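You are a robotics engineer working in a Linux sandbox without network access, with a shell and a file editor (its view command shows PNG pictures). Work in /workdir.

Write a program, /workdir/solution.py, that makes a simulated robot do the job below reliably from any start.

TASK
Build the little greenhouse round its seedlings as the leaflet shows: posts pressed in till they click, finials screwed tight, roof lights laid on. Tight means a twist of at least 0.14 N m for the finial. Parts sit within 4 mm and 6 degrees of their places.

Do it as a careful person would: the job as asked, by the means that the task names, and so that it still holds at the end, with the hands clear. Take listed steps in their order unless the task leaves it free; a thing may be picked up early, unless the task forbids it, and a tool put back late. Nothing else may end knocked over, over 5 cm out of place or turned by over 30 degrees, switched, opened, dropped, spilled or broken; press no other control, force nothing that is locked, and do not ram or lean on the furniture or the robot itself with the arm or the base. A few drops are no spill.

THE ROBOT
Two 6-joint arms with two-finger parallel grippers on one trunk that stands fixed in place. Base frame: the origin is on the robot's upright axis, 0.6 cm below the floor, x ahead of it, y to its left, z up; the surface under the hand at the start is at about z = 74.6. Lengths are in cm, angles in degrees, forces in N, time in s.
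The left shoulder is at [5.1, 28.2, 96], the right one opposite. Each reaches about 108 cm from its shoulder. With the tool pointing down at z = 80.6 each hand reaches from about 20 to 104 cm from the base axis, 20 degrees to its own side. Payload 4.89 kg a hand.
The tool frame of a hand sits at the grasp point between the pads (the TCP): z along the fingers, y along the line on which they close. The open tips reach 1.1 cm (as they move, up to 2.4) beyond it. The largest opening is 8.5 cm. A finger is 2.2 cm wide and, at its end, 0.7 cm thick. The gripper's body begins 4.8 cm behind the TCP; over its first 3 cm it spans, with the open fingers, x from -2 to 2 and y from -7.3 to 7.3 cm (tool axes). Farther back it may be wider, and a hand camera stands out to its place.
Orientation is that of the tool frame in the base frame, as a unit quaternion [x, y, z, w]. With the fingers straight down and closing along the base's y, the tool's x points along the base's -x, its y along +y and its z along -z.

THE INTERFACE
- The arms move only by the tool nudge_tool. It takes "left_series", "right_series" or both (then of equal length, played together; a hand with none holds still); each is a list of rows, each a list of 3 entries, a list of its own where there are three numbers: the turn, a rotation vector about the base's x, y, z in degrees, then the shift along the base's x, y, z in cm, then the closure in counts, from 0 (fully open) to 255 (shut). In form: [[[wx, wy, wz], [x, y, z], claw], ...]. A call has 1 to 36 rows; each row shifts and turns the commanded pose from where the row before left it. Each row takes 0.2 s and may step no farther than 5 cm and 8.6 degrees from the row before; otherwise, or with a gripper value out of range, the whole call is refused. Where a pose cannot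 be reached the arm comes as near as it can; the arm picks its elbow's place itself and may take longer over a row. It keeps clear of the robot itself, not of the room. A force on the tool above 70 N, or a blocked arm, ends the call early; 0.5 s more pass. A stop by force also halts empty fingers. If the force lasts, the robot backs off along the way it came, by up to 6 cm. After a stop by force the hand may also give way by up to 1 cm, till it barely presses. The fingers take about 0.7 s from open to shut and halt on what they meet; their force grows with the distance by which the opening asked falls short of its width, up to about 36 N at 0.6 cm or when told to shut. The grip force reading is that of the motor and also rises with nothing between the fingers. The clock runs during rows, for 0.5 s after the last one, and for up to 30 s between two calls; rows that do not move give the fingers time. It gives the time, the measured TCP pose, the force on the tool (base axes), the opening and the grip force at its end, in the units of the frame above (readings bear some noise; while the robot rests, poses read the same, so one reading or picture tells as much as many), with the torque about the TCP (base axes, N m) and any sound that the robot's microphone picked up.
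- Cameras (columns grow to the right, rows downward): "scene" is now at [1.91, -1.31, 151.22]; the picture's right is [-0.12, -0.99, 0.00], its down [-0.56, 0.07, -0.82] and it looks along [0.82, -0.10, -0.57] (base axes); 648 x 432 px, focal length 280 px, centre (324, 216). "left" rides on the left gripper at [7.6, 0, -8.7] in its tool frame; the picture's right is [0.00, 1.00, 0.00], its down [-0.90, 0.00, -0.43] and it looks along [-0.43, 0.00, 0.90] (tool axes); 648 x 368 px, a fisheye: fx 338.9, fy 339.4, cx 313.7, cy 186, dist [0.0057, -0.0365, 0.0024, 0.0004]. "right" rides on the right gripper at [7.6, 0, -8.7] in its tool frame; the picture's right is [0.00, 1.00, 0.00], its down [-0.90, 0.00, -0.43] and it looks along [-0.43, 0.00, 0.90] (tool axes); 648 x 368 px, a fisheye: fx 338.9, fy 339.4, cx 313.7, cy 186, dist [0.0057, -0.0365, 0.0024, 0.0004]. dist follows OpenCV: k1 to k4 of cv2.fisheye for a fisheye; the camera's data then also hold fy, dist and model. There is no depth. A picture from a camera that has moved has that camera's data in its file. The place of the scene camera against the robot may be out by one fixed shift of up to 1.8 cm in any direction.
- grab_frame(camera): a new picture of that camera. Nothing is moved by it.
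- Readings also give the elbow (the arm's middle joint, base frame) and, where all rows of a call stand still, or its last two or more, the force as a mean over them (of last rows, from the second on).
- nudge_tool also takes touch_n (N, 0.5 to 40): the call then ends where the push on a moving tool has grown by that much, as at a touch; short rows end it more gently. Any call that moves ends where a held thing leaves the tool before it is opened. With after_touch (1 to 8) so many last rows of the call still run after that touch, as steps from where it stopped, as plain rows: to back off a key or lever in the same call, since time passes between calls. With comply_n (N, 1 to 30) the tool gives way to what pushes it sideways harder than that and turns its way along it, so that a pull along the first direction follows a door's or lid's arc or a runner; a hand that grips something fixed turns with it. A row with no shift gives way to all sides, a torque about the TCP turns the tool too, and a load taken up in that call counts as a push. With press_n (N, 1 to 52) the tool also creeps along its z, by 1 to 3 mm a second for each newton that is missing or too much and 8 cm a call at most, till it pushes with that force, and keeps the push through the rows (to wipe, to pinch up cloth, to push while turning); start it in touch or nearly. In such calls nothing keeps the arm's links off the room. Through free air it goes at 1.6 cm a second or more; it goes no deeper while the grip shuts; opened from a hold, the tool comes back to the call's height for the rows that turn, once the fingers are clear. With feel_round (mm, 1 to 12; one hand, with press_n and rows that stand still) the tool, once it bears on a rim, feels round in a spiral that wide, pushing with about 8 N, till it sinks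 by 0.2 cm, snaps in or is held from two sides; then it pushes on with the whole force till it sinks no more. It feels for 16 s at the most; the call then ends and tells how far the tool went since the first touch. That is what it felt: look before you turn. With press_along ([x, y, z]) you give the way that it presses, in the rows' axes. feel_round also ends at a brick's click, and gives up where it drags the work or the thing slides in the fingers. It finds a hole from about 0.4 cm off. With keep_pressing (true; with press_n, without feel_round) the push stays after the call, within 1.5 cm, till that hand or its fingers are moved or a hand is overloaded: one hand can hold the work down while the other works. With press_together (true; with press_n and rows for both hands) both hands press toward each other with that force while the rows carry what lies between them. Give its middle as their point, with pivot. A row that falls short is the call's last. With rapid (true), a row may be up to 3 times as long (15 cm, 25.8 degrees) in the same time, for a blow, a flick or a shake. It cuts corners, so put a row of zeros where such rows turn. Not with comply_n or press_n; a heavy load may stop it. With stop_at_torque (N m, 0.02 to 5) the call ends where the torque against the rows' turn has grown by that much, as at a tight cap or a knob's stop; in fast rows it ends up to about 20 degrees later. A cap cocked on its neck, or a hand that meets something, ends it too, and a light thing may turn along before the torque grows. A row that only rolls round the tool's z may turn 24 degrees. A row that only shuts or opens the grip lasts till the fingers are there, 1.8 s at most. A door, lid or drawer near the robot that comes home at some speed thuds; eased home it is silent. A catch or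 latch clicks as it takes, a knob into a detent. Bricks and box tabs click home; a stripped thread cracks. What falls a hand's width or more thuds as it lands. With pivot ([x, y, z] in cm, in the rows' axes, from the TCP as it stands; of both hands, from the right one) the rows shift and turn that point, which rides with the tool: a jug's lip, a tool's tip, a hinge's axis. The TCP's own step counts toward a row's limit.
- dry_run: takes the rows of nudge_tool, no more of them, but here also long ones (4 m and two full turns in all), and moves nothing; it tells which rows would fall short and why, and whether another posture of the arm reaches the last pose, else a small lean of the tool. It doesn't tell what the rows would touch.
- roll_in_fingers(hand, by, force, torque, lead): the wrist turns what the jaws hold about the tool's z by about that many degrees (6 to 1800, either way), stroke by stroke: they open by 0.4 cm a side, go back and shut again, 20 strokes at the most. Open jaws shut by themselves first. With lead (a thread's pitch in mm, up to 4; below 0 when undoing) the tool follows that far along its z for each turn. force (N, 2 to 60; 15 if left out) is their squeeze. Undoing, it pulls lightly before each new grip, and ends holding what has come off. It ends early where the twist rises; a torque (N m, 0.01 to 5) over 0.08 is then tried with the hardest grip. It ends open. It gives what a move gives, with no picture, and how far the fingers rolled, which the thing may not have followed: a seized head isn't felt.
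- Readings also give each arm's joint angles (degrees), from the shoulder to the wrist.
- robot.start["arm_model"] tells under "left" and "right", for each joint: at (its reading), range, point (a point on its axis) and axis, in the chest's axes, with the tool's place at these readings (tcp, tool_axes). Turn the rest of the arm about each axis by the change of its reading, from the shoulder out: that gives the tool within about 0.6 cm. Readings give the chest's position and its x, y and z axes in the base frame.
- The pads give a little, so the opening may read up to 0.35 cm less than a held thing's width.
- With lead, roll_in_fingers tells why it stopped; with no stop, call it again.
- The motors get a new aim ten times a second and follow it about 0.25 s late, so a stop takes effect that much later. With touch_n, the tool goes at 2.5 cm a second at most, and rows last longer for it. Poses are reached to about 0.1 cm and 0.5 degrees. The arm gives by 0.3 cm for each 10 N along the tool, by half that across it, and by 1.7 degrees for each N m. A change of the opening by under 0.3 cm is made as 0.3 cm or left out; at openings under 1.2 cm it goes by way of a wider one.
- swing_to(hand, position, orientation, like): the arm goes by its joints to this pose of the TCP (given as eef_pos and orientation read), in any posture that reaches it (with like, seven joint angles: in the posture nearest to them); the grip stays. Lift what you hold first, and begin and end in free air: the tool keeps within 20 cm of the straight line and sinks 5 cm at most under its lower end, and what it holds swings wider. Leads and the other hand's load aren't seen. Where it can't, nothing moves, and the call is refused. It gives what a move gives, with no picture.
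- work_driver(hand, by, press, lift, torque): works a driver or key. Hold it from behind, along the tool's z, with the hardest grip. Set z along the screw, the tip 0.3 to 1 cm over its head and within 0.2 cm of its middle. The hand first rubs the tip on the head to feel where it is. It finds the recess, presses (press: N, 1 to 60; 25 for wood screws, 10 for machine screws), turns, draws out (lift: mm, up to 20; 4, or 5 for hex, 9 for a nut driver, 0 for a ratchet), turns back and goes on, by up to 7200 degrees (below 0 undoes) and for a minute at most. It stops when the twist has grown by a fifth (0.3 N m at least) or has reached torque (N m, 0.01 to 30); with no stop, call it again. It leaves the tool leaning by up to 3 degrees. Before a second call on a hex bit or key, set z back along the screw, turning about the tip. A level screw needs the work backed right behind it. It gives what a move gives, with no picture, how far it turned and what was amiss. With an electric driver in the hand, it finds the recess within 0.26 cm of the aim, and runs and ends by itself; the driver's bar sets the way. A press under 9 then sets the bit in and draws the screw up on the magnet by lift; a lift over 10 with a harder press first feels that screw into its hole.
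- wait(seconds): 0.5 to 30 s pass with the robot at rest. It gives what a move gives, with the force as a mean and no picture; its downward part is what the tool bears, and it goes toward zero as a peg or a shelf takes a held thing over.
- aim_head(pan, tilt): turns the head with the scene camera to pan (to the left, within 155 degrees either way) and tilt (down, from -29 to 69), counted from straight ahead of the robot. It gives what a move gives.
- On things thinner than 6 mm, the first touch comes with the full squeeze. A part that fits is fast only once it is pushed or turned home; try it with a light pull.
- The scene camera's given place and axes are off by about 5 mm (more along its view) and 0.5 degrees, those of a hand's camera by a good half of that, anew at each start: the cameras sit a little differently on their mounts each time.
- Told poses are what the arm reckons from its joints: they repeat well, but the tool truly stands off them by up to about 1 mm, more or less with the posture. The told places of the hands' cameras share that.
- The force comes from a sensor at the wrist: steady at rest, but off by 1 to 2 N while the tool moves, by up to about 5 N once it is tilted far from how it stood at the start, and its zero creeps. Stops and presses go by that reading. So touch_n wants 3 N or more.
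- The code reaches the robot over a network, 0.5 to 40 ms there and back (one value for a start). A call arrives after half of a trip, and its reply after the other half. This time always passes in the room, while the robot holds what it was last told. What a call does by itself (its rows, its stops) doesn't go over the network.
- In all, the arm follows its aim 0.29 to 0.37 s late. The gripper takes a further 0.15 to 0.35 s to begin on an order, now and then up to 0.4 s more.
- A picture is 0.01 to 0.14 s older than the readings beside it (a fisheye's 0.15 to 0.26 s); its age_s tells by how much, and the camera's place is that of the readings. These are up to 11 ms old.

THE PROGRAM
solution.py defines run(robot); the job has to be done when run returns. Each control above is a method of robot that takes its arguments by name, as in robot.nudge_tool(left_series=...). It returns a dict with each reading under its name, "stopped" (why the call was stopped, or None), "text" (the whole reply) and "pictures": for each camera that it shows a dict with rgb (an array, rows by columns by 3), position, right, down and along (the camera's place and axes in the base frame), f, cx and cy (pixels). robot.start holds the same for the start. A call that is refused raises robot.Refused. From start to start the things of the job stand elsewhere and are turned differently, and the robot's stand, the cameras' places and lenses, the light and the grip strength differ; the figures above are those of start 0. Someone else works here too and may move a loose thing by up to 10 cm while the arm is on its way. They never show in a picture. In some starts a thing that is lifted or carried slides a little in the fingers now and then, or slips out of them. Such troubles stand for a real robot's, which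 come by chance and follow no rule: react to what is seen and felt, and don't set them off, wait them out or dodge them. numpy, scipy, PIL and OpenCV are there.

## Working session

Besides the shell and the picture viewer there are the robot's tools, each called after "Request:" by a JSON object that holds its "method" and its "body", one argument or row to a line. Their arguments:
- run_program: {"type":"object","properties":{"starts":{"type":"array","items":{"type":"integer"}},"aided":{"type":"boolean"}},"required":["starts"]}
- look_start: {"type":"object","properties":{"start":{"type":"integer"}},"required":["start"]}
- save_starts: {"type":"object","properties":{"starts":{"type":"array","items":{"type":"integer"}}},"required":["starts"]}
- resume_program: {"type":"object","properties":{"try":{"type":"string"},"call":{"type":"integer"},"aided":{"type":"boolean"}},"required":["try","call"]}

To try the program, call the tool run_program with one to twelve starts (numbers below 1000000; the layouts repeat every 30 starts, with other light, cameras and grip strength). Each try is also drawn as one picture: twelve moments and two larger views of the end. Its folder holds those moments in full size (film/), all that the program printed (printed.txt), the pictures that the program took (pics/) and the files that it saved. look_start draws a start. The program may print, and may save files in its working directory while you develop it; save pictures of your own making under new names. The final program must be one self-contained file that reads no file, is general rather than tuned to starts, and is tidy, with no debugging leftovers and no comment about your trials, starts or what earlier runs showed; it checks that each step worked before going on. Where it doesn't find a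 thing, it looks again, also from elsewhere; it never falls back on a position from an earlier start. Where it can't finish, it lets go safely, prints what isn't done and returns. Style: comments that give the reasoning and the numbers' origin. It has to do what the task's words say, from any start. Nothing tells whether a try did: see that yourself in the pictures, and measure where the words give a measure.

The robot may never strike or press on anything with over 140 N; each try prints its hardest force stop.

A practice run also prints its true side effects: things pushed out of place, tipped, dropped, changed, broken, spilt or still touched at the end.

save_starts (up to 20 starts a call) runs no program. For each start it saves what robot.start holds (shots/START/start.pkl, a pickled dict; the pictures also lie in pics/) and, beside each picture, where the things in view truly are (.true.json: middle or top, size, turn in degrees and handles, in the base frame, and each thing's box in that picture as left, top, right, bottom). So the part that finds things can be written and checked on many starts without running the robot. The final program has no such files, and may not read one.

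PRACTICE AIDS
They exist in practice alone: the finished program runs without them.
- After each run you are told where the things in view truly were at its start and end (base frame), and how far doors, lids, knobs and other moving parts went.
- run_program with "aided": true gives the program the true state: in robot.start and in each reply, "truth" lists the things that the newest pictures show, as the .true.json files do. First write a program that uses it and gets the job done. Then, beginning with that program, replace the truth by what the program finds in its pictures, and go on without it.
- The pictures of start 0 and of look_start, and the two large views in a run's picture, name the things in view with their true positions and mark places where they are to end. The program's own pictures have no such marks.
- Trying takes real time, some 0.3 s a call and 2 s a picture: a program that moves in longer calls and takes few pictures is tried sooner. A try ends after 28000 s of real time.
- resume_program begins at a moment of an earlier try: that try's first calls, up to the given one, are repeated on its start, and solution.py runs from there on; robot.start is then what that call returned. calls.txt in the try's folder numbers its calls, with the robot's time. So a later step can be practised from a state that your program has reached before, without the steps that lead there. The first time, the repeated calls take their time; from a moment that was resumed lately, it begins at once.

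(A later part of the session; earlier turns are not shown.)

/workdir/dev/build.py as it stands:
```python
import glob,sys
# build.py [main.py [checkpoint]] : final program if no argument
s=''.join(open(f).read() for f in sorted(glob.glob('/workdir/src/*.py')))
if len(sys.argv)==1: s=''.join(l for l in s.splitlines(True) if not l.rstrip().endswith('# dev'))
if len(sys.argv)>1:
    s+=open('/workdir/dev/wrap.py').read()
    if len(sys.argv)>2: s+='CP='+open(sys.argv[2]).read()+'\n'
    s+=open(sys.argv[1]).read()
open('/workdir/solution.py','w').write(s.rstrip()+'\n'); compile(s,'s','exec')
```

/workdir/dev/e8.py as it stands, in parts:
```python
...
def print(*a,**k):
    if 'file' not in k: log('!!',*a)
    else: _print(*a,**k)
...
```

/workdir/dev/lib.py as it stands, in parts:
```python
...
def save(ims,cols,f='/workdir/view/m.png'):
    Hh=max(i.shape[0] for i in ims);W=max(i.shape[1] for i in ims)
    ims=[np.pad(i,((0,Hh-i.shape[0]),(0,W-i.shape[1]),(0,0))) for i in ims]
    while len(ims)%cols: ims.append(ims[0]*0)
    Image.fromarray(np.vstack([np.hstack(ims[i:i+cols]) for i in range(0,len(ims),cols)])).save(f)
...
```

```bash
cd /workdir && cat dev/seg.sh; dev/seg.sh 038_start347 272 360 170
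```

```text
#!/bin/bash
awk -v a=$2 -v b=$3 '/^[0-9]/{n=$1} n>=a && n<=b' /workdir/runs/$1/log.txt | grep -av '^[0-9]* look' | sed -e 's/+- \[[^]]*\]//' -e "s/{'touch_n': \([0-9]*\)}/tn\1/" -e 's/stopped in row \([0-9]*\) ([a-z]* hand): /r\1 /' -e 's/  */ /g' -e 's/\[ /[/g' -e 's/, / /g' -e 's/ T \[[^]]*\]//' -e 's/ t [0-9.]* p/ p/' -e 's/nudge //' -e 's/share //' | cut -c1-${4:-150}
272 l 20 [-43.07 40.54 2.12] 0 p [38.1 31.88 105.92] F [-0.1 -0.3 -0.3] w 8.5
273 r 21 [50.05 30.25 -13.5 ] 201 p [88.0 -1.68 92.42] F [-0.7 -0.1 -1.0] w 1.84
 fit 274 long pane [0.06 0. 0. -0.24 0.25 0.01] 1.00
275 r 2 [0.08 0.01 -3.48] 201 p [88.06 -1.71 88.94] F [-0.8 0.2 -0.5] w 1.84
 fit 276 long pane [0.01 0.01 0. -0.12 0.18 -0.04] 1.00
277 r 2 [0.06 0.08 0.02] 201 p [88.12 -1.63 88.97] F [-0.1 0.3 -0.8] w 1.84
278 r 12 [-0. -0. -4.51] 201 tn4 p [88.12 -1.64 84.35] F [-0.4 0.1 -0.3] w 1.84
279 r 1 [0. 0. 0.] 255 p [88.11 -1.63 84.36] F [-0.3 0.7 -0.3] w 0.4
280 r 5 [-0.09 -0.03 4.44] 255 p [88.01 -1.65 88.88] F [-0.6 -0.1 -2.0] w 0.4
>> insert [0. -6.3 2.4]|0
281 r 15 [-7.71 -8.99 10.36] 255 p [80.23 -10.62 99.17] F [-0.7 1.1 -0.8] w 0.4
pivot -8.500000000000023 False
 fit 282 long pane held [-0. 0.03 0. -0. 0. 0. ] 0.94
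 fit 282 plinth [0.11 0.01 0. 0. 0. 0.25] 0.87
283 r 3 [-0.78 -0.16 -0.1 ] 255 p [79.53 -10.85 99.11] F [-0.5 0.3 -1.0] w 0.4
284 r 27 [-0.08 0.07 -4.04] 255 tn4 p [79.51 -10.81 95.94] F [-0.7 0.2 0.3] w 0.4 r24 TOUCH
gauge long pane -0.3155195034435874
285 r 2 [0.5 0.44 0.61] 255 p [79.9 -10.44 96.5] F [-2.6 -2.2 -1.2] w 0.4
pivot 9.999999999999911 False
 fit 286 long pane held [0. -0.04 0. -0.62 0. 0. ] 0.95
 fit 286 plinth [0. 0.09 0. 0. 0. 0.07] 0.79
287 r 2 [-0.05 0.32 -0.18] 255 p [79.96 -10.04 96.41] F [-0.8 0.6 -1.1] w 0.4
288 r 1 [-0.11 -0.08 -0.09] 255 p [79.84 -10.11 96.3] F [-0.5 1.0 -1.1] w 0.4
289 r 1 [0.01 -0.01 0.02] 255 p [79.84 -10.12 96.29] F [-0.7 1.2 -1.1] w 0.4
290 r 1 [0.01 0. 0.03] 255 p [79.86 -10.1 96.36] F [-0.6 1.0 -1.5] w 0.4
291 r 6 [-0.01 -0.02 -0.84] 255 tn4 p [79.86 -10.09 95.49] F [-0.9 0.7 -0.9] w 0.4
292 r 2 [-0.22 0.14 0.03] 255 p [79.69 -9.99 95.48] F [-0.8 0.9 -1.3] w 0.4
293 r 3 [0.26 -0.21 -0.2 ] 255 tn4 p [79.93 -10.23 95.28] F [-1.3 0.8 -0.9] w 0.4
294 r 3 [0.1 -0.04 -0.3 ] 255 tn4 p [80.02 -10.2 95.06] F [-2.4 0.0 -0.2] w 0.4
295 r 18 [0.01 -0.07 -8.78] 255 tn8 p [80.05 -10.3 89.33] F [-1.1 -0.3 -2.4] w 0.4 r14 TOUCH
height 3.495553858452766
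296 r 15 [-0.02 0.03 -4.35] 255 tn10 p [80.03 -10.25 89.19] F [-0.9 -0.4 -2.3] w 0.4 r5 TOUCH
height 3.377577447567475
297 r 9 [0.3 -0.27 9.73] 255 p [80.33 -10.49 98.96] F [-1.1 0.9 -1.8] w 0.4
pivot 9.899999999999913 False
 fit 298 long pane held [0. -0.02 0. -0.12 0. -0. ] 0.96
 fit 298 plinth [0.01 0.08 0. 0. 0. -0.27] 0.85
299 r 2 [-1. 0.03 -0.24] 255 p [79.38 -10.44 98.73] F [-0.9 0.9 -1.2] w 0.4
300 r 27 [-0.05 -0.02 -4.01] 255 tn4 p [79.29 -10.47 96.37] F [-0.8 0.6 0.6] w 0.4 r19 TOUCH
gauge long pane 0.4632959818634194
301 r 2 [0.61 0.42 0.61] 255 p [79.94 -10.04 96.97] F [-1.2 0.6 -1.3] w 0.4
pivot -1.4000000000000483 False
 fit 302 long pane held [-0. -0.01 0. -0. -0. -0. ] 1.00
 fit 302 plinth [0.01 -0.03 -0. 0. 0. 0.09] 0.87
303 r 1 [-0.01 -0.05 -0.18] 255 p [79.93 -10.04 96.81] F [-1.0 0.7 -1.1] w 0.4
304 r 1 [-0. -0.05 -0.02] 255 p [79.9 -10.15 96.8] F [-1.2 0.8 -1.2] w 0.4
305 r 1 [0.03 0.06 -0.01] 255 p [79.95 -10.03 96.76] F [-0.9 0.6 -1.1] w 0.4
306 r 1 [-0.02 -0.06 0.03] 255 p [79.9 -10.17 96.81] F [-0.9 0.6 -1.1] w 0.4
307 r 6 [0.03 0.08 -0.82] 255 tn4 p [79.95 -10.07 95.94] F [-0.6 0.9 -1.1] w 0.4
308 r 2 [-0.23 0.15 0.05] 255 p [79.72 -9.94 96.08] F [0.5 -0.3 0.0] w 0.4
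309 r 4 [0.32 -0.25 -0.33] 255 tn4 p [79.97 -10.16 95.93] F [1.2 -1.2 0.6] w 0.4 r4 TOUCH
310 r 4 [0.15 -0.09 -0.48] 255 tn4 p [80.01 -10.1 95.75] F [1.2 -1.8 -2.6] w 0.4 r3 TOUCH
311 r 7 [0.11 -0.15 -0.9 ] 255 tn4 p [80.01 -10.19 95.58] F [2.1 -1.9 -2.2] w 0.4 r5 TOUCH
height 9.347718114428645
312 r 5 [0.4 -0.31 3.81] 255 p [80.31 -10.41 99.47] F [-1.0 1.0 -1.6] w 0.4
pivot -2.4000000000000448 False
 fit 313 long pane held [0. -0.02 0. 0.01 -0. -0. ] 0.99
 fit 313 plinth [-0.07 0.06 -0. 0. 0. 0.36] 0.88
314 r 2 [-1.05 -0.05 -0.28] 255 p [79.23 -10.49 99.16] F [-0.9 0.8 -1.6] w 0.4
315 r 27 [0.03 0.03 -3.97] 255 tn4 p [79.26 -10.46 96.26] F [-0.9 0.7 0.3] w 0.4 r23 TOUCH
gauge long pane -0.14494687598895523
316 r 2 [0.56 0.41 0.59] 255 p [79.82 -10.02 96.86] F [-1.3 0.7 -1.5] w 0.4
pivot -6.800000000000029 False
 fit 317 long pane held [-0. -0. -0. -0.01 0. 0. ] 0.99
 fit 317 plinth [0.07 0.01 -0. 0. 0. 0.04] 0.84
318 r 1 [0.19 -0.12 -0.19] 255 p [79.99 -10.12 96.69] F [-0.2 0.4 -0.5] w 0.4
319 r 6 [0.02 -0.02 -0.82] 255 tn4 p [80.02 -10.14 96.66] F [-0.1 -0.1 0.5] w 0.4 r4 TOUCH
height 10.770737277646717
320 r 4 [0.47 -0.4 2.61] 255 p [80.52 -10.54 99.26] F [-0.9 0.1 -1.2] w 0.4
!! the long pane does not go in; trying again
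321 wait r 0 {'seconds': 0.5} p [80.51 -10.54 99.25] F [-0.7 0.4 -1.3] w 0.4
>> put_down [92.94 1.63 74.8 ]|-146 pane rack[91.6 3.48 74.2 ]
322 r 15 [7.03 8.65 -11.87] 255 tn15 p [87.5 -1.97 87.39] F [-0.6 -0.1 -0.6] w 0.4
323 r 1 [0.22 0.17 -0.51] 255 p [87.7 -1.79 86.88] F [-0.3 -1.1 -0.2] w 0.4
324 r 5 [0.56 0.26 -2. ] 255 tn4 p [88.15 -1.61 85.75] F [0.0 0.0 -1.2] w 0.4 r5 TOUCH
325 r 2 [0. 0. 0.] 255 {'press_n': 8 'feel_round': 3 'press_along': [0 0 -1]} p [87.91 -1.74 84.36] F [-0.1 0.4 0.7] w 0.4 the right tool went since the first touch: [-0.
326 r 2 [0. 0. 0.5] 255 p [87.89 -1.76 84.85] F [-0.6 0.2 -1.4] w 0.4
327 r 14 [0. 0. -2.8] 255 tn6 p [87.89 -1.76 84.35] F [-0.4 0.1 -0.1] w 0.4 r6 TOUCH
>> let_go pane rack[91.6 3.48 74.2 ]
328 r 1 [0. 0. 0.] 213 p [87.9 -1.77 84.36] F [-0.5 0.2 -0.5] w 1.4
329 r 4 [0. 0. 4.5] 213 p [87.89 -1.76 88.84] F [-0.4 -0.1 -1.3] w 1.4
>> install long pane [0. -6.3 2.4]|0
>> grasp long pane[95.4 -2.1 74.8] right tilt 10 cost 3.0
330 r 5 [2.62 -3.67 3.57] 201 p [90.58 -5.44 92.39] F [-0.7 0.5 -1.3] w 1.8
 fit 331 long pane [0.13 0.04 0. -0.11 -0.13 0.09] 0.78
332 r 2 [0.04 0.06 -3.49] 201 p [90.58 -5.33 88.87] F [-0.6 0.2 -0.7] w 1.8
 fit 333 long pane [-0.01 0.02 -0. -0.26 0.49 -0.03] 1.00
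334 r 2 [0.11 0.01 0.09] 201 p [90.68 -5.35 88.98] F [-0.8 0.3 -1.0] w 1.8
335 r 12 [0.01 0.03 -4.52] 201 tn4 p [90.69 -5.37 84.41] F [-0.5 0.1 -0.5] w 1.8
336 r 1 [0. 0. 0.] 255 p [90.66 -5.34 84.39] F [-1.2 1.2 -0.3] w 0.4
337 r 5 [-0.04 -0.09 4.45] 255 p [90.66 -5.47 88.84] F [-0.4 0.4 -2.0] w 0.4
>> insert [0. -6.3 2.4]|0
338 r 14 [-10.33 -4.94 10.43] 255 p [80.31 -10.32 99.33] F [-0.9 1.2 -1.2] w 0.4
pivot -0.7000000000000508 False
 fit 339 long pane held [-0. 0.03 -0. -0.01 -0. -0. ] 0.94
 fit 339 plinth [-0.09 0.07 0. 0. 0. -0.32] 0.83
340 r 2 [-1.08 -0.06 -0.26] 255 p [79.21 -10.44 99.07] F [-0.5 0.8 -1.4] w 0.4
341 r 27 [0.02 0.06 -4. ] 255 tn4 p [79.2 -10.39 96.28] F [-1.0 0.9 0.5] w 0.4 r22 TOUCH
gauge long pane -0.007152139647351119
342 r 2 [0.6 0.42 0.59] 255 p [79.85 -9.99 96.89] F [-1.2 0.6 -1.7] w 0.4
pivot -0.40000000000005187 False
 fit 343 long pane held [0. -0.02 -0. -0.03 -0. -0. ] 0.99
 fit 343 plinth [0.07 -0.03 0. 0. 0. 0.42] 0.87
344 r 1 [-0.02 -0.01 -0.22] 255 p [79.82 -9.99 96.68] F [-1.0 0.5 -0.9] w 0.4
345 r 6 [0.01 -0.01 -0.81] 255 tn4 p [79.79 -9.97 95.82] F [-0.9 0.7 -1.0] w 0.4
346 r 2 [-0.17 0.15 0.05] 255 p [79.72 -9.92 95.91] F [1.1 -1.0 -1.2] w 0.4
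347 r 3 [0.22 -0.17 -0.28] 255 tn4 p [79.99 -10.17 95.71] F [1.8 -2.1 -0.1] w 0.4
348 r 3 [0.03 0.02 -0.38] 255 tn4 p [79.96 -10.11 95.34] F [2.6 -3.1 0.7] w 0.4
349 r 18 [0.06 -0.04 -8.71] 255 tn8 p [79.97 -10.08 86.79] F [2.6 -2.7 1.0] w 0.4
height 0.6553688458082689
350 r 5 [0.05 -0.07 -1.46] 255 tn10 p [79.97 -10.04 86.2] F [-0.5 0.5 0.6] w 0.4 r5 TOUCH
height 0.06167095096873254
height 0.06167095096873254
>> let_go plinth[80.58 -18.78 74.2 ]
351 r 1 [0. 0. 0.] 213 p [79.86 -10.03 86.2] F [-0.9 0.5 -0.3] w 1.4
352 r 4 [0. 0. 4.5] 213 p [79.87 -10.03 90.67] F [-0.9 0.6 -1.0] w 1.4
353 r 10 [5.94 -18.89 8.42] 0 p [85.87 -28.92 99.1] F [-0.7 0.5 -0.3] w 8.53
 fit 354 plinth [-0.05 0.09 0. 0. 0. 0.01] 0.82
 fit 354 long pane [0. -0.12 0.14 -1.14 0.24 -0.12] 0.97
inspected long pane True 0.13815448324396234 0.20651079962526017
## checkpoint 354 place_rack
>> slide pane rack[91.6 3.48 74.2 ] short pane[87.84 9.05 74.8 ] [91.6 3.48 74.2 ]|-146
## checkpoint 354 w
>> install long pane [0. 6.3 2.4]|0
>> grasp long pane[92.94 1.63 74.8 ] right tilt 10 cost 3.3
355 r 12 [2.24 27.29 -6.64] 201 p [88.08 -1.6 92.38] F [-0.4 0.2 -0.9] w 1.76
 fit 356 long pane [-0.3 -0.22 -0. -0.2 0.15 0.06] 1.00
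357 r 2 [-0.24 -0.22 -3.39] 201 p [87.8 -1.86 89.01] F [-0.4 0.4 -0.7] w 1.76
 fit 358 long pane [0.03 0.05 0. 0.21 -0.08 0.03] 0.98
359 r 2 [0.07 0.05 -0.04] 201 p [87.91 -1.76 88.99] F [-0.6 0.4 -1.0] w 1.76
360 r 12 [-0.04 -0.06 -4.52] 201 tn4 p [87.94 -1.79 84.42] F [-0.3 0.3 -0.3] w 1.76
```

```bash
cd /workdir && python dev/build.py && wc -l solution.py && awk 'length>120' solution.py | wc -l; grep -n "log(\|# dev\|truth\|open(\|pickle\|import " solution.py | grep -v "np.log"; python -c "import ast;ast.parse(open('solution.py').read())"; cp solution.py /tmp/solution_final_candidate.py
```

```text
1834 solution.py
0
12:import contextlib
13:import copy
14:import itertools
16:import cv2
17:import numpy as np
18:from numpy.linalg import inv, norm
19:from scipy import ndimage
20:from scipy.spatial import ConvexHull
21:from scipy.spatial.transform import Rotation
```

Request:
{"method": "run_program", "body": {
  "starts": [20,21,22,23,24,25,26,27,28,29]
}}

```text
start 20: the program ran to its end; ended at 1644 s after 704 calls; force stops 0; side effects: none; picture: runs/039_start20/film.png
truly, at the start (base frame, cm): greenhouse plinth middle [91.3, -13.8, 74.3], turned 88.0 degrees; potted seedling middle [76.1, -8.6, 76.2], turned 141.0 degrees; potted seedling middle [71.4, -29.9, 76.2], turned 118.0 degrees; potted seedling middle [61.0, -21.7, 76.2], turned -72.0 degrees; potted seedling middle [73.9, -22.1, 76.2], turned -177.0 degrees; potted seedling middle [79.3, -41.0, 76.2], turned -40.0 degrees; long pane middle [99.4, 20.3, 78.6], turned -89.0 degrees; short pane middle [90.4, 20.2, 78.6], turned -89.0 degrees; long pane middle [94.9, 20.3, 78.6], turned -89.0 degrees; short pane middle [85.9, 20.2, 78.6], turned -89.0 degrees; gable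 middle [67.1, 15.3, 76.3], turned -167.0 degrees; roof light middle [87.4, -39.8, 74.5], turned -86.0 degrees; gable middle [76.9, 34.3, 76.3], turned 83.0 degrees; roof light middle [110.5, -43.4, 74.5], turned -62.0 degrees; ridge beam middle [68.0, -12.6, 73.6], turned -87.0 degrees; corner post middle [78.3, 20.2, 79.7], turned -91.0 degrees
truly, at the end (base frame, cm): greenhouse plinth middle [71.9, -9.8, 74.3], turned 87.0 degrees; potted seedling middle [69.5, -3.6, 77.4], turned -86.0 degrees; potted seedling middle [71.9, -9.9, 77.4], turned 130.0 degrees; potted seedling middle [74.9, -4.0, 77.4], turned -45.0 degrees; potted seedling middle [68.8, -15.7, 77.4], turned 164.0 degrees; potted seedling middle [74.4, -16.1, 77.4], turned -57.0 degrees; long pane middle [65.6, -9.5, 80.4], turned -93.0 degrees; short pane middle [71.4, -19.6, 80.4], turned -3.0 degrees; long pane middle [78.2, -10.1, 80.4], turned -93.0 degrees; short pane middle [72.3, 0.0, 80.4], turned -3.0 degrees; gable middle [71.5, -19.6, 88.8], turned 88.0 degrees; roof light middle [76.8, -10.1, 88.9], turned -92.0 degrees; gable middle [72.3, -0.1, 88.8], turned 87.0 degrees; roof light middle [66.9, -9.5, 88.9], turned 88.0 degrees; ridge beam middle [71.9, -9.9, 90.7], turned -92.0 degrees; corner post middle [66.1, 0.3, 80.3], turned -93.0 degrees
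a pot is not seen; trying again
the roof light has slid in the fingers; trying again
the roof light has slid in the fingers; trying again
the roof light has slid in the fingers; trying again
The greenhouse is built.

start 21: the program ran to its end; ended at 1327 s after 575 calls; force stops 0; side effects: none; picture: runs/039_start21/film.png
truly, at the start (base frame, cm): greenhouse plinth middle [88.4, -9.5, 75.4], turned 2.0 degrees; potted seedling middle [78.5, -26.5, 77.3], turned -73.0 degrees; potted seedling middle [76.8, -33.8, 77.3], turned -41.0 degrees; potted seedling middle [81.1, -40.7, 77.3], turned -89.0 degrees; potted seedling middle [77.0, -51.1, 77.3], turned -33.0 degrees; potted seedling middle [71.6, -42.0, 77.3], turned -50.0 degrees; long pane middle [105.4, 22.9, 79.7], turned -107.0 degrees; short pane middle [96.8, 25.6, 79.7], turned -107.0 degrees; long pane middle [101.1, 24.2, 79.7], turned -107.0 degrees; short pane middle [92.5, 26.9, 79.7], turned -107.0 degrees; gable middle [69.4, 14.7, 77.4], turned -7.0 degrees; roof light middle [89.5, -36.1, 75.6], turned -93.0 degrees; gable middle [77.5, 39.0, 77.4], turned -73.0 degrees; roof light middle [100.1, -39.7, 75.6], turned -91.0 degrees; ridge beam middle [71.7, -8.8, 74.7], turned -82.0 degrees; corner post middle [83.6, 30.4, 80.8], turned -87.0 degrees
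truly, at the end (base frame, cm): greenhouse plinth middle [77.9, -1.8, 75.4], turned 84.0 degrees; potted seedling middle [81.4, 3.9, 78.5], turned -79.0 degrees; potted seedling middle [75.8, 4.5, 78.5], turned -63.0 degrees; potted seedling middle [74.5, -7.4, 78.5], turned -51.0 degrees; potted seedling middle [80.1, -8.1, 78.5], turned -55.0 degrees; potted seedling middle [77.9, -1.9, 78.5], turned -11.0 degrees; long pane middle [71.6, -1.1, 81.5], turned 84.0 degrees; short pane middle [76.8, -11.5, 81.5], turned 174.0 degrees; long pane middle [84.1, -2.4, 81.5], turned 84.0 degrees; short pane middle [78.9, 8.0, 81.5], turned 174.0 degrees; gable middle [79.0, 8.0, 89.8], turned 83.0 degrees; roof light middle [82.9, -2.2, 90.0], turned -96.0 degrees; gable middle [76.9, -11.5, 89.8], turned -97.0 degrees; roof light middle [73.0, -1.2, 90.0], turned 84.0 degrees; ridge beam middle [78.0, -1.7, 91.8], turned -96.0 degrees; corner post middle [72.7, 8.6, 81.4], turned -96.0 degrees
the plinth does not slide; trying again
The greenhouse is built.

start 22: the program ran to its end; ended at 1241 s after 564 calls; force stops 0; side effects: none; picture: runs/039_start22/film.png
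truly, at the start (base frame, cm): greenhouse plinth middle [88.4, -12.2, 74.7], turned 2.0 degrees; potted seedling middle [73.0, -25.0, 76.6], turned -7.0 degrees; potted seedling middle [76.1, -51.8, 76.6], turned -162.0 degrees; potted seedling middle [107.2, -36.4, 76.6], turned -11.0 degrees; potted seedling middle [63.9, -30.7, 76.6], turned -154.0 degrees; potted seedling middle [70.7, -38.3, 76.6], turned 108.0 degrees; long pane middle [105.1, 23.1, 79.1], turned -85.0 degrees; short pane middle [96.1, 22.3, 79.1], turned -85.0 degrees; long pane middle [100.6, 22.7, 79.1], turned -85.0 degrees; short pane middle [91.6, 21.9, 79.1], turned -85.0 degrees; gable middle [67.5, 27.7, 76.8], turned 175.0 degrees; roof light middle [84.4, -34.5, 74.9], turned -95.0 degrees; gable middle [72.6, 18.2, 76.8], turned -1.0 degrees; roof light middle [97.2, -36.6, 74.9], turned -92.0 degrees; ridge beam middle [68.3, -3.6, 74.0], turned 74.0 degrees; corner post middle [84.5, 32.4, 80.1], turned -108.0 degrees
truly, at the end (base frame, cm): greenhouse plinth middle [72.2, -5.7, 74.7], turned 92.0 degrees; potted seedling middle [75.2, -11.6, 77.8], turned -37.0 degrees; potted seedling middle [69.6, -11.8, 77.8], turned -129.0 degrees; potted seedling middle [69.2, 0.2, 77.8], turned -54.0 degrees; potted seedling middle [72.2, -5.7, 77.8], turned -136.0 degrees; potted seedling middle [74.8, 0.4, 77.8], turned 155.0 degrees; long pane middle [65.9, -6.0, 80.9], turned -88.0 degrees; short pane middle [72.4, -15.5, 80.9], turned 2.0 degrees; long pane middle [78.5, -5.6, 80.9], turned -88.0 degrees; short pane middle [71.9, 4.0, 80.9], turned -178.0 degrees; gable middle [71.8, 4.0, 89.2], turned 92.0 degrees; roof light middle [67.2, -5.9, 89.4], turned -88.0 degrees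; gable middle [72.5, -15.5, 89.2], turned 91.0 degrees; roof light middle [77.1, -5.5, 89.4], turned -88.0 degrees; ridge beam middle [72.1, -5.7, 91.2], turned 92.0 degrees; corner post middle [66.2, -15.7, 80.8], turned -179.0 degrees
the roof light is not where it was; trying again
The greenhouse is built.

start 23: the program ran to its end; ended at 1268 s after 578 calls; force stops 0; side effects: none; picture: runs/039_start23/film.png
truly, at the start (base frame, cm): greenhouse plinth middle [88.3, -4.7, 76.1], turned 173.0 degrees; potted seedling middle [87.3, -19.4, 78.0], turned 69.0 degrees; potted seedling middle [76.9, -41.9, 78.0], turned 160.0 degrees; potted seedling middle [68.1, -14.8, 78.0], turned 19.0 degrees; potted seedling middle [77.5, -31.5, 78.0], turned 60.0 degrees; potted seedling middle [65.9, -32.3, 78.0], turned 117.0 degrees; long pane middle [104.3, 22.9, 80.5], turned -97.0 degrees; short pane middle [95.4, 24.0, 80.5], turned -97.0 degrees; long pane middle [99.9, 23.5, 80.5], turned -97.0 degrees; short pane middle [90.9, 24.6, 80.5], turned -97.0 degrees; gable middle [70.2, 25.6, 78.2], turned 175.0 degrees; roof light middle [87.5, -34.3, 76.3], turned -93.0 degrees; gable middle [74.5, 25.4, 78.2], turned 1.0 degrees; roof light middle [99.2, -46.6, 76.3], turned -112.0 degrees; ridge beam middle [78.1, 9.4, 75.4], turned 177.0 degrees; corner post middle [82.2, 35.7, 81.5], turned -92.0 degrees
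truly, at the end (base frame, cm): greenhouse plinth middle [80.1, 1.2, 76.1], turned 99.0 degrees; potted seedling middle [76.5, 6.8, 79.2], turned 65.0 degrees; potted seedling middle [82.0, 7.6, 79.2], turned -146.0 degrees; potted seedling middle [80.2, 1.2, 79.2], turned 27.0 degrees; potted seedling middle [83.8, -4.3, 79.2], turned 36.0 degrees; potted seedling middle [78.4, -5.2, 79.2], turned 140.0 degrees; long pane middle [73.9, 0.2, 82.3], turned -81.0 degrees; short pane middle [78.7, 10.9, 82.3], turned 9.0 degrees; long pane middle [86.3, 2.2, 82.3], turned -81.0 degrees; short pane middle [81.6, -8.4, 82.3], turned 9.0 degrees; gable middle [81.7, -8.5, 90.6], turned 99.0 degrees; roof light middle [75.2, 0.5, 90.8], turned -81.0 degrees; gable middle [78.5, 10.9, 90.6], turned 98.0 degrees; roof light middle [85.0, 2.0, 90.8], turned -81.0 degrees; ridge beam middle [80.1, 1.2, 92.6], turned -80.0 degrees; corner post middle [87.8, -7.5, 82.1], turned -170.0 degrees
The greenhouse is built.

start 24: the program ran to its end; ended at 1356 s after 606 calls; force stops 0; side effects: none; picture: runs/039_start24/film.png
truly, at the start (base frame, cm): greenhouse plinth middle [88.3, 5.5, 74.7], turned -72.0 degrees; potted seedling middle [75.2, -15.4, 76.6], turned 106.0 degrees; potted seedling middle [83.3, -18.9, 76.6], turned 91.0 degrees; potted seedling middle [84.9, -29.4, 76.6], turned -92.0 degrees; potted seedling middle [71.2, -24.8, 76.6], turned -107.0 degrees; potted seedling middle [73.4, -39.9, 76.6], turned -20.0 degrees; long pane middle [101.0, 36.2, 79.1], turned -82.0 degrees; short pane middle [92.1, 34.9, 79.1], turned -82.0 degrees; long pane middle [96.6, 35.6, 79.1], turned -82.0 degrees; short pane middle [87.6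, 34.3, 79.1], turned -82.0 degrees; gable middle [83.4, 48.1, 76.8], turned 111.0 degrees; roof light middle [93.0, -27.1, 74.9], turned -83.0 degrees; gable middle [70.7, 33.7, 76.8], turned -16.0 degrees; roof light middle [105.6, -26.0, 74.9], turned -96.0 degrees; ridge beam middle [72.7, 5.1, 74.0], turned -83.0 degrees; corner post middle [78.9, 38.8, 80.1], turned -87.0 degrees
truly, at the end (base frame, cm): greenhouse plinth middle [80.7, 7.4, 74.7], turned -86.0 degrees; potted seedling middle [80.8, 7.4, 77.8], turned 123.0 degrees; potted seedling middle [77.5, 13.2, 77.8], turned -72.0 degrees; potted seedling middle [78.4, 1.2, 77.8], turned -73.0 degrees; potted seedling middle [83.9, 1.5, 77.8], turned -88.0 degrees; potted seedling middle [83.1, 13.5, 77.8], turned 27.0 degrees; long pane middle [74.5, 7.0, 80.9], turned -86.0 degrees; short pane middle [81.4, -2.4, 80.9], turned 4.0 degrees; long pane middle [87.0, 7.8, 80.9], turned -86.0 degrees; short pane middle [80.1, 17.1, 80.9], turned 4.0 degrees; gable middle [81.4, -2.4, 89.2], turned 94.0 degrees; roof light middle [85.7, 7.8, 89.4], turned -86.0 degrees; gable middle [80.1, 17.1, 89.2], turned -86.0 degrees; roof light middle [75.8, 7.1, 89.4], turned 94.0 degrees; ridge beam middle [80.7, 7.4, 91.2], turned -86.0 degrees; corner post middle [86.4, 17.6, 80.7], turned -176.0 degrees
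the pot has slipped out; trying again
the gable has slipped out; trying again
The greenhouse is built.

start 25: the program ran to its end; ended at 1346 s after 597 calls; force stops 0; side effects: none; picture: runs/039_start25/film.png
truly, at the start (base frame, cm): greenhouse plinth middle [81.1, -15.7, 74.8], turned -94.0 degrees; potted seedling middle [65.8, -23.2, 76.7], turned 168.0 degrees; potted seedling middle [69.3, -41.9, 76.7], turned -71.0 degrees; potted seedling middle [62.7, -48.7, 76.7], turned 153.0 degrees; potted seedling middle [90.5, -56.4, 76.7], turned -147.0 degrees; potted seedling middle [65.5, -34.4, 76.7], turned 170.0 degrees; long pane middle [99.9, 10.7, 79.1], turned -96.0 degrees; short pane middle [90.9, 11.6, 79.1], turned -96.0 degrees; long pane middle [95.4, 11.1, 79.1], turned -96.0 degrees; short pane middle [86.5, 12.0, 79.1], turned -96.0 degrees; gable middle [66.6, 18.3, 76.9], turned 7.0 degrees; roof light middle [80.0, -41.4, 75.0], turned -104.0 degrees; gable middle [72.4, 18.2, 76.9], turned -4.0 degrees; roof light middle [98.0, -46.4, 75.0], turned 167.0 degrees; ridge beam middle [65.6, -6.0, 74.1], turned -76.0 degrees; corner post middle [78.8, 25.7, 80.2], turned -95.0 degrees
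truly, at the end (base frame, cm): greenhouse plinth middle [69.6, -11.8, 74.8], turned -94.0 degrees; potted seedling middle [67.3, -5.6, 77.9], turned -45.0 degrees; potted seedling middle [69.6, -11.8, 77.9], turned -44.0 degrees; potted seedling middle [66.5, -17.5, 77.9], turned -180.0 degrees; potted seedling middle [72.0, -18.0, 77.9], turned -167.0 degrees; potted seedling middle [72.9, -5.9, 77.9], turned -165.0 degrees; long pane middle [63.3, -11.3, 80.9], turned -94.0 degrees; short pane middle [70.3, -2.0, 80.9], turned 176.0 degrees; long pane middle [75.9, -12.2, 80.9], turned -94.0 degrees; short pane middle [68.9, -21.6, 80.9], turned -4.0 degrees; gable middle [69.0, -21.5, 89.3], turned 86.0 degrees; roof light middle [74.5, -12.1, 89.5], turned -94.0 degrees; gable middle [70.2, -2.0, 89.3], turned 86.0 degrees; roof light middle [64.6, -11.3, 89.5], turned -94.0 degrees; ridge beam middle [69.7, -11.8, 91.3], turned -94.0 degrees; corner post middle [76.6, -2.4, 80.8], turned 176.0 degrees
the roof light has slid in the fingers; trying again
the roof light has slid in the fingers; trying again
The greenhouse is built.

start 26: the program ran to its end; ended at 1216 s after 568 calls; force stops 0; side effects: none; picture: runs/039_start26/film.png
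truly, at the start (base frame, cm): greenhouse plinth middle [79.7, 5.3, 75.5], turned -89.0 degrees; potted seedling middle [99.1, 4.4, 77.4], turned 131.0 degrees; potted seedling middle [72.5, -39.6, 77.4], turned -131.0 degrees; potted seedling middle [85.7, -45.8, 77.4], turned -142.0 degrees; potted seedling middle [74.8, -23.0, 77.4], turned -128.0 degrees; potted seedling middle [63.7, -26.5, 77.4], turned -76.0 degrees; long pane middle [98.8, 29.4, 79.8], turned -94.0 degrees; short pane middle [89.9, 30.0, 79.8], turned -94.0 degrees; long pane middle [94.3, 29.7, 79.8], turned -94.0 degrees; short pane middle [85.4, 30.3, 79.8], turned -94.0 degrees; gable middle [64.3, 27.6, 77.6], turned -178.0 degrees; roof light middle [84.3, -26.4, 75.7], turned -93.0 degrees; gable middle [68.6, 27.4, 77.6], turned -1.0 degrees; roof light middle [95.9, -21.8, 75.7], turned -89.0 degrees; ridge beam middle [66.3, -8.3, 74.8], turned 80.0 degrees; corner post middle [75.9, 39.0, 80.9], turned -82.0 degrees
truly, at the end (base frame, cm): greenhouse plinth middle [79.8, 5.4, 75.5], turned -89.0 degrees; potted seedling middle [76.8, 11.3, 78.6], turned 133.0 degrees; potted seedling middle [77.1, -0.7, 78.6], turned -90.0 degrees; potted seedling middle [79.9, 5.4, 78.6], turned -93.0 degrees; potted seedling middle [82.7, -0.6, 78.6], turned -153.0 degrees; potted seedling middle [82.6, 11.4, 78.6], turned -44.0 degrees; long pane middle [73.5, 5.3, 81.6], turned -89.0 degrees; short pane middle [80.0, -4.5, 81.6], turned 1.0 degrees; long pane middle [86.1, 5.5, 81.6], turned -89.0 degrees; short pane middle [79.7, 15.1, 81.6], turned 1.0 degrees; gable middle [80.0, -4.4, 90.0], turned -89.0 degrees; roof light middle [84.8, 5.4, 90.2], turned -89.0 degrees; gable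 middle [79.7, 15.1, 90.0], turned -89.0 degrees; roof light middle [74.9, 5.2, 90.2], turned 91.0 degrees; ridge beam middle [79.8, 5.4, 92.0], turned 91.0 degrees; corner post middle [73.3, 15.1, 81.5], turned -89.0 degrees
the pot is not where it was; trying again
the beam has slipped out; trying again
The greenhouse is built.

start 27: the program ran to its end; ended at 1265 s after 571 calls; force stops 0; side effects: none; picture: runs/039_start27/film.png
truly, at the start (base frame, cm): greenhouse plinth middle [83.0, -4.6, 75.8], turned -95.0 degrees; potted seedling middle [101.0, -11.7, 77.7], turned -95.0 degrees; potted seedling middle [103.5, -23.1, 77.7], turned -138.0 degrees; potted seedling middle [80.7, -26.0, 77.7], turned 100.0 degrees; potted seedling middle [66.8, -23.8, 77.7], turned -13.0 degrees; potted seedling middle [72.3, -40.3, 77.7], turned -1.0 degrees; long pane middle [98.6, 23.9, 80.2], turned -110.0 degrees; short pane middle [90.1, 27.1, 80.2], turned -110.0 degrees; long pane middle [94.4, 25.5, 80.2], turned -110.0 degrees; short pane middle [85.9, 28.6, 80.2], turned -110.0 degrees; gable middle [64.7, 17.5, 77.9], turned -5.0 degrees; roof light middle [84.2, -47.5, 76.0], turned 104.0 degrees; gable middle [69.7, 23.7, 77.9], turned -180.0 degrees; roof light middle [103.3, -41.3, 76.0], turned 50.0 degrees; ridge beam middle [69.3, -5.3, 75.1], turned -90.0 degrees; corner post middle [77.6, 29.6, 81.2], turned -87.0 degrees
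truly, at the end (base frame, cm): greenhouse plinth middle [77.4, -2.6, 75.8], turned -95.0 degrees; potted seedling middle [75.1, 3.6, 78.9], turned -119.0 degrees; potted seedling middle [80.7, 3.0, 78.9], turned -130.0 degrees; potted seedling middle [77.4, -2.6, 78.9], turned 125.0 degrees; potted seedling middle [79.7, -8.9, 78.9], turned -48.0 degrees; potted seedling middle [74.1, -8.4, 78.9], turned 24.0 degrees; long pane middle [71.2, -2.1, 82.0], turned 85.0 degrees; short pane middle [78.3, 7.1, 82.0], turned 175.0 degrees; long pane middle [83.7, -3.2, 82.0], turned 85.0 degrees; short pane middle [76.6, -12.5, 82.0], turned 175.0 degrees; gable middle [76.6, -12.4, 90.3], turned -95.0 degrees; roof light middle [72.5, -2.1, 90.5], turned 85.0 degrees; gable middle [78.2, 7.1, 90.3], turned -95.0 degrees; roof light middle [82.3, -3.2, 90.5], turned 85.0 degrees; ridge beam middle [77.3, -2.6, 92.3], turned -95.0 degrees; corner post middle [72.0, 7.7, 81.8], turned -95.0 degrees
the pot is not where it was; trying again
The greenhouse is built.

start 28: the program ran to its end; ended at 1222 s after 550 calls; force stops 0; side effects: none; picture: runs/039_start28/film.png
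truly, at the start (base frame, cm): greenhouse plinth middle [81.1, -20.8, 75.9], turned 73.0 degrees; potted seedling middle [66.4, -39.5, 77.8], turned 170.0 degrees; potted seedling middle [73.0, -46.6, 77.8], turned -74.0 degrees; potted seedling middle [61.4, -61.1, 77.8], turned -53.0 degrees; potted seedling middle [63.6, -48.3, 77.8], turned 18.0 degrees; potted seedling middle [70.0, -57.6, 77.8], turned 88.0 degrees; long pane middle [100.5, 3.2, 80.2], turned -84.0 degrees; short pane middle [91.6, 2.3, 80.2], turned -84.0 degrees; long pane middle [96.0, 2.7, 80.2], turned -84.0 degrees; short pane middle [87.1, 1.8, 80.2], turned -84.0 degrees; gable middle [69.8, 8.3, 77.9], turned -6.0 degrees; roof light middle [81.6, -49.3, 76.1], turned -101.0 degrees; gable middle [73.8, 3.7, 77.9], turned -6.0 degrees; roof light middle [91.2, -51.5, 76.1], turned -95.0 degrees; ridge beam middle [65.2, -21.5, 75.2], turned -85.0 degrees; corner post middle [80.9, 12.1, 81.3], turned -96.0 degrees
truly, at the end (base frame, cm): greenhouse plinth middle [74.8, -20.7, 75.9], turned 147.0 degrees; potted seedling middle [71.4, -15.2, 79.0], turned 152.0 degrees; potted seedling middle [74.9, -20.7, 79.0], turned -46.0 degrees; potted seedling middle [81.4, -21.6, 79.0], turned -10.0 degrees; potted seedling middle [68.4, -19.8, 79.0], turned 60.0 degrees; potted seedling middle [78.4, -26.3, 79.0], turned -169.0 degrees; long pane middle [78.2, -15.4, 82.0], turned -33.0 degrees; short pane middle [66.6, -15.5, 82.0], turned 57.0 degrees; long pane middle [71.4, -26.0, 82.0], turned -33.0 degrees; short pane middle [83.0, -26.1, 82.0], turned -123.0 degrees; gable middle [66.6, -15.4, 90.3], turned -33.0 degrees; roof light middle [77.6, -16.6, 90.5], turned -33.0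 degrees; gable middle [83.0, -26.1, 90.3], turned -33.0 degrees; roof light middle [72.0, -24.8, 90.5], turned -33.0 degrees; ridge beam middle [74.7, -20.7, 92.3], turned 147.0 degrees; corner post middle [70.0, -10.1, 81.9], turned -123.0 degrees
the post is not where it was; trying again
The greenhouse is built.

start 29: the program ran to its end; ended at 1106 s after 487 calls; force stops 0; side effects: none; picture: runs/039_start29/film.png
truly, at the start (base frame, cm): greenhouse plinth middle [76.8, 2.3, 76.1], turned 96.0 degrees; potted seedling middle [92.3, -13.7, 78.0], turned 95.0 degrees; potted seedling middle [90.2, -1.8, 78.0], turned 105.0 degrees; potted seedling middle [73.9, -48.8, 78.0], turned -74.0 degrees; potted seedling middle [72.2, -25.2, 78.0], turned 17.0 degrees; potted seedling middle [84.1, -16.8, 78.0], turned -154.0 degrees; long pane middle [93.9, 26.4, 80.4], turned -94.0 degrees; short pane middle [84.9, 27.0, 80.4], turned -94.0 degrees; long pane middle [89.4, 26.7, 80.4], turned -94.0 degrees; short pane middle [80.4, 27.3, 80.4], turned -94.0 degrees; gable middle [60.9, 17.8, 78.1], turned 21.0 degrees; roof light middle [84.8, -34.0, 76.3], turned 94.0 degrees; gable middle [66.0, 27.0, 78.1], turned 10.0 degrees; roof light middle [108.1, -28.3, 76.3], turned -63.0 degrees; ridge beam middle [62.8, -18.4, 75.4], turned 98.0 degrees; corner post middle [71.4, 35.8, 81.5], turned -83.0 degrees
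truly, at the end (base frame, cm): greenhouse plinth middle [76.7, 2.3, 76.1], turned 96.0 degrees; potted seedling middle [78.9, 8.5, 79.2], turned 116.0 degrees; potted seedling middle [73.4, 8.0, 79.2], turned -114.0 degrees; potted seedling middle [76.8, 2.3, 79.2], turned -37.0 degrees; potted seedling middle [80.1, -3.4, 79.2], turned -8.0 degrees; potted seedling middle [74.6, -4.0, 79.2], turned -148.0 degrees; long pane middle [70.5, 1.7, 82.2], turned -84.0 degrees; short pane middle [75.7, 12.0, 82.2], turned -174.0 degrees; long pane middle [83.0, 3.0, 82.2], turned -84.0 degrees; short pane middle [77.7, -7.4, 82.2], turned -174.0 degrees; gable middle [77.7, -7.4, 90.5], turned 96.0 degrees; roof light middle [81.6, 2.9, 90.7], turned 96.0 degrees; gable middle [75.7, 12.0, 90.5], turned 95.0 degrees; roof light middle [71.7, 1.9, 90.7], turned 96.0 degrees; ridge beam middle [76.7, 2.3, 92.5], turned 96.0 degrees; corner post middle [69.5, 11.4, 82.1], turned -84.0 degrees
The greenhouse is built.
```

```bash
cd /workdir && ls runs/039_start20 && python - <<'EOF'
from PIL import Image
im=Image.open('runs/039_start20/film.png'); print(im.size)
EOF
tail -5 runs/039_start20/calls.txt | cut -c1-300; grep -a roll_in runs/039_start20/calls.txt | cut -c1-400; ls runs/039_start20/pics | tail -50 | tr '\n' ' '
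```

```text
calls.txt
film
film.png
pics
printed.txt
solution.py
(1280, 1000)
700 1632.7 s nudge_tool
701 1634.2 s nudge_tool
702 1640.0 s nudge_tool
703 1640.0 s grab_frame
704 1643.5 s nudge_tool
572 1071.0 s roll_in_fingers
574 1127.8 s roll_in_fingers
576 1171.1 s roll_in_fingers
596 1259.2 s roll_in_fingers
599 1315.8 s roll_in_fingers
600 1374.0 s roll_in_fingers
635_left.json 635_left.png 642_left.json 642_left.png 646_left.json 646_left.png 660_right.json 660_right.png 662_right.json 662_right.png 668_right.json 668_right.png 670_right.json 670_right.png 680_right.json 680_right.png 682_right.json 682_right.png 684_right.json 684_right.png 690_right.json 690_right.png 691_right.json 691_right.png 701_right.json 701_right.png 703_right.json 703_right.png 709_right.json 709_right.png 710_right.json 710_right.png 719_right.json 719_right.png 721_right.json 721_right.png 728_right.json 728_right.png 729_right.json 729_right.png 738_right.json 738_right.png 740_right.json 740_right.png 750_right.json 750_right.png 751_right.json 751_right.png 762_right.json 762_right.png 
```

View /workdir/runs/039_start20/film.png

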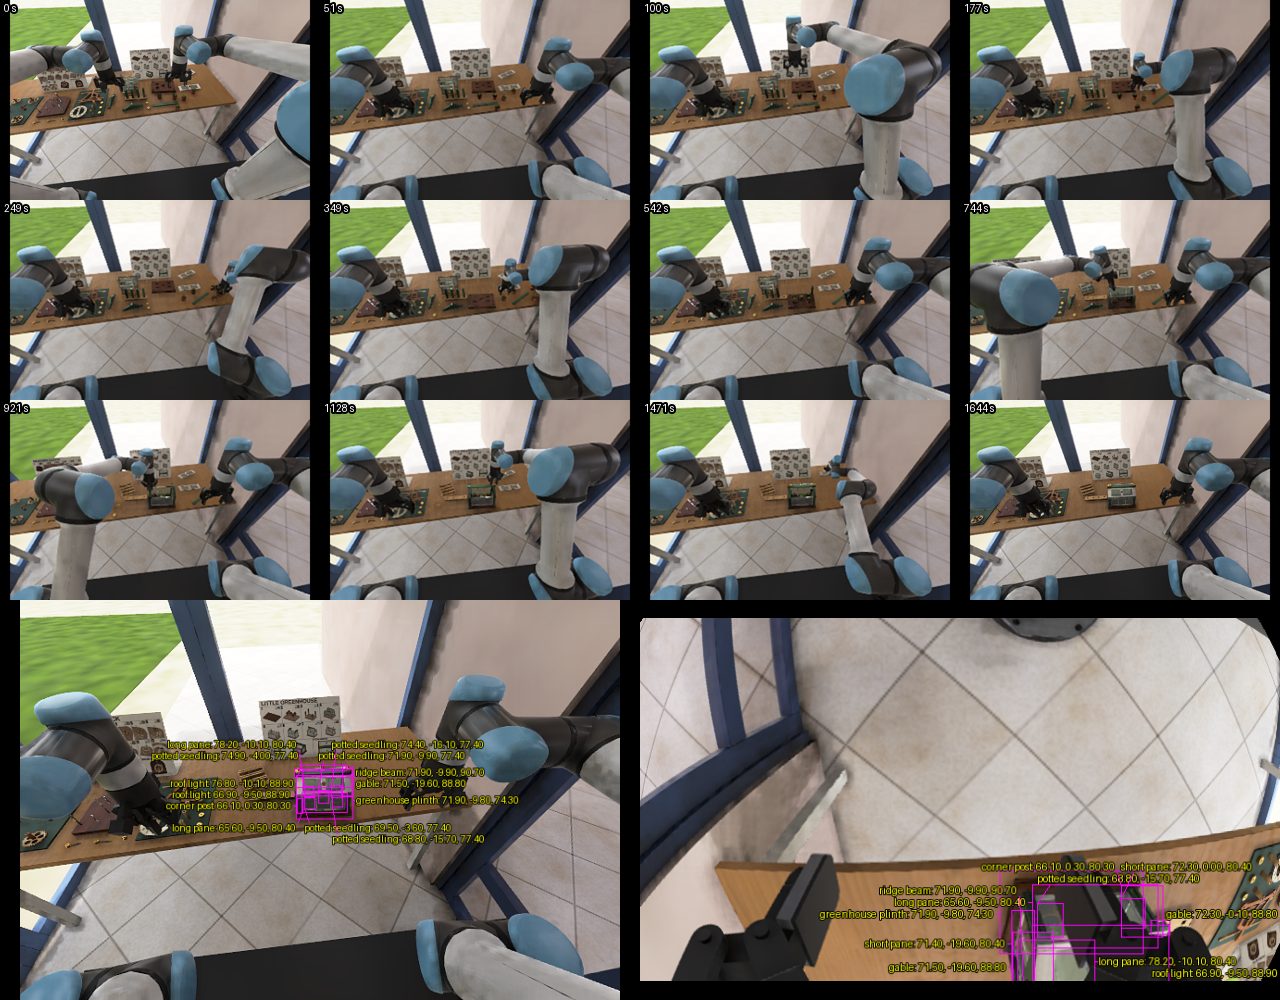

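```bash
cd /workdir && python - <<'EOF'
from PIL import Image, ImageDraw
import glob, numpy as np
ims=[]
for s in range(20,30):
    f=sorted(glob.glob(f'runs/039_start{s}/pics/*.png'))[-1]
    im=Image.open(f).convert('RGB').resize((486,276)); ImageDraw.Draw(im).text((40,5),str(s),fill=(255,255,0)); ims.append(np.array(im))
ims+= [0*ims[0]]*2
Image.fromarray(np.vstack([np.hstack(ims[i:i+3]) for i in range(0,12,3)])).save('view/end.png')
ims=[np.array(Image.open(f'runs/039_start20/pics/{n}_right.png').convert('RGB')) for n in (684,690,691,710,750,751)]
Image.fromarray(np.vstack([np.hstack(ims[i:i+2]) for i in range(0,6,2)])).save('view/m.png')
EOF
```

```text
(no output)
```

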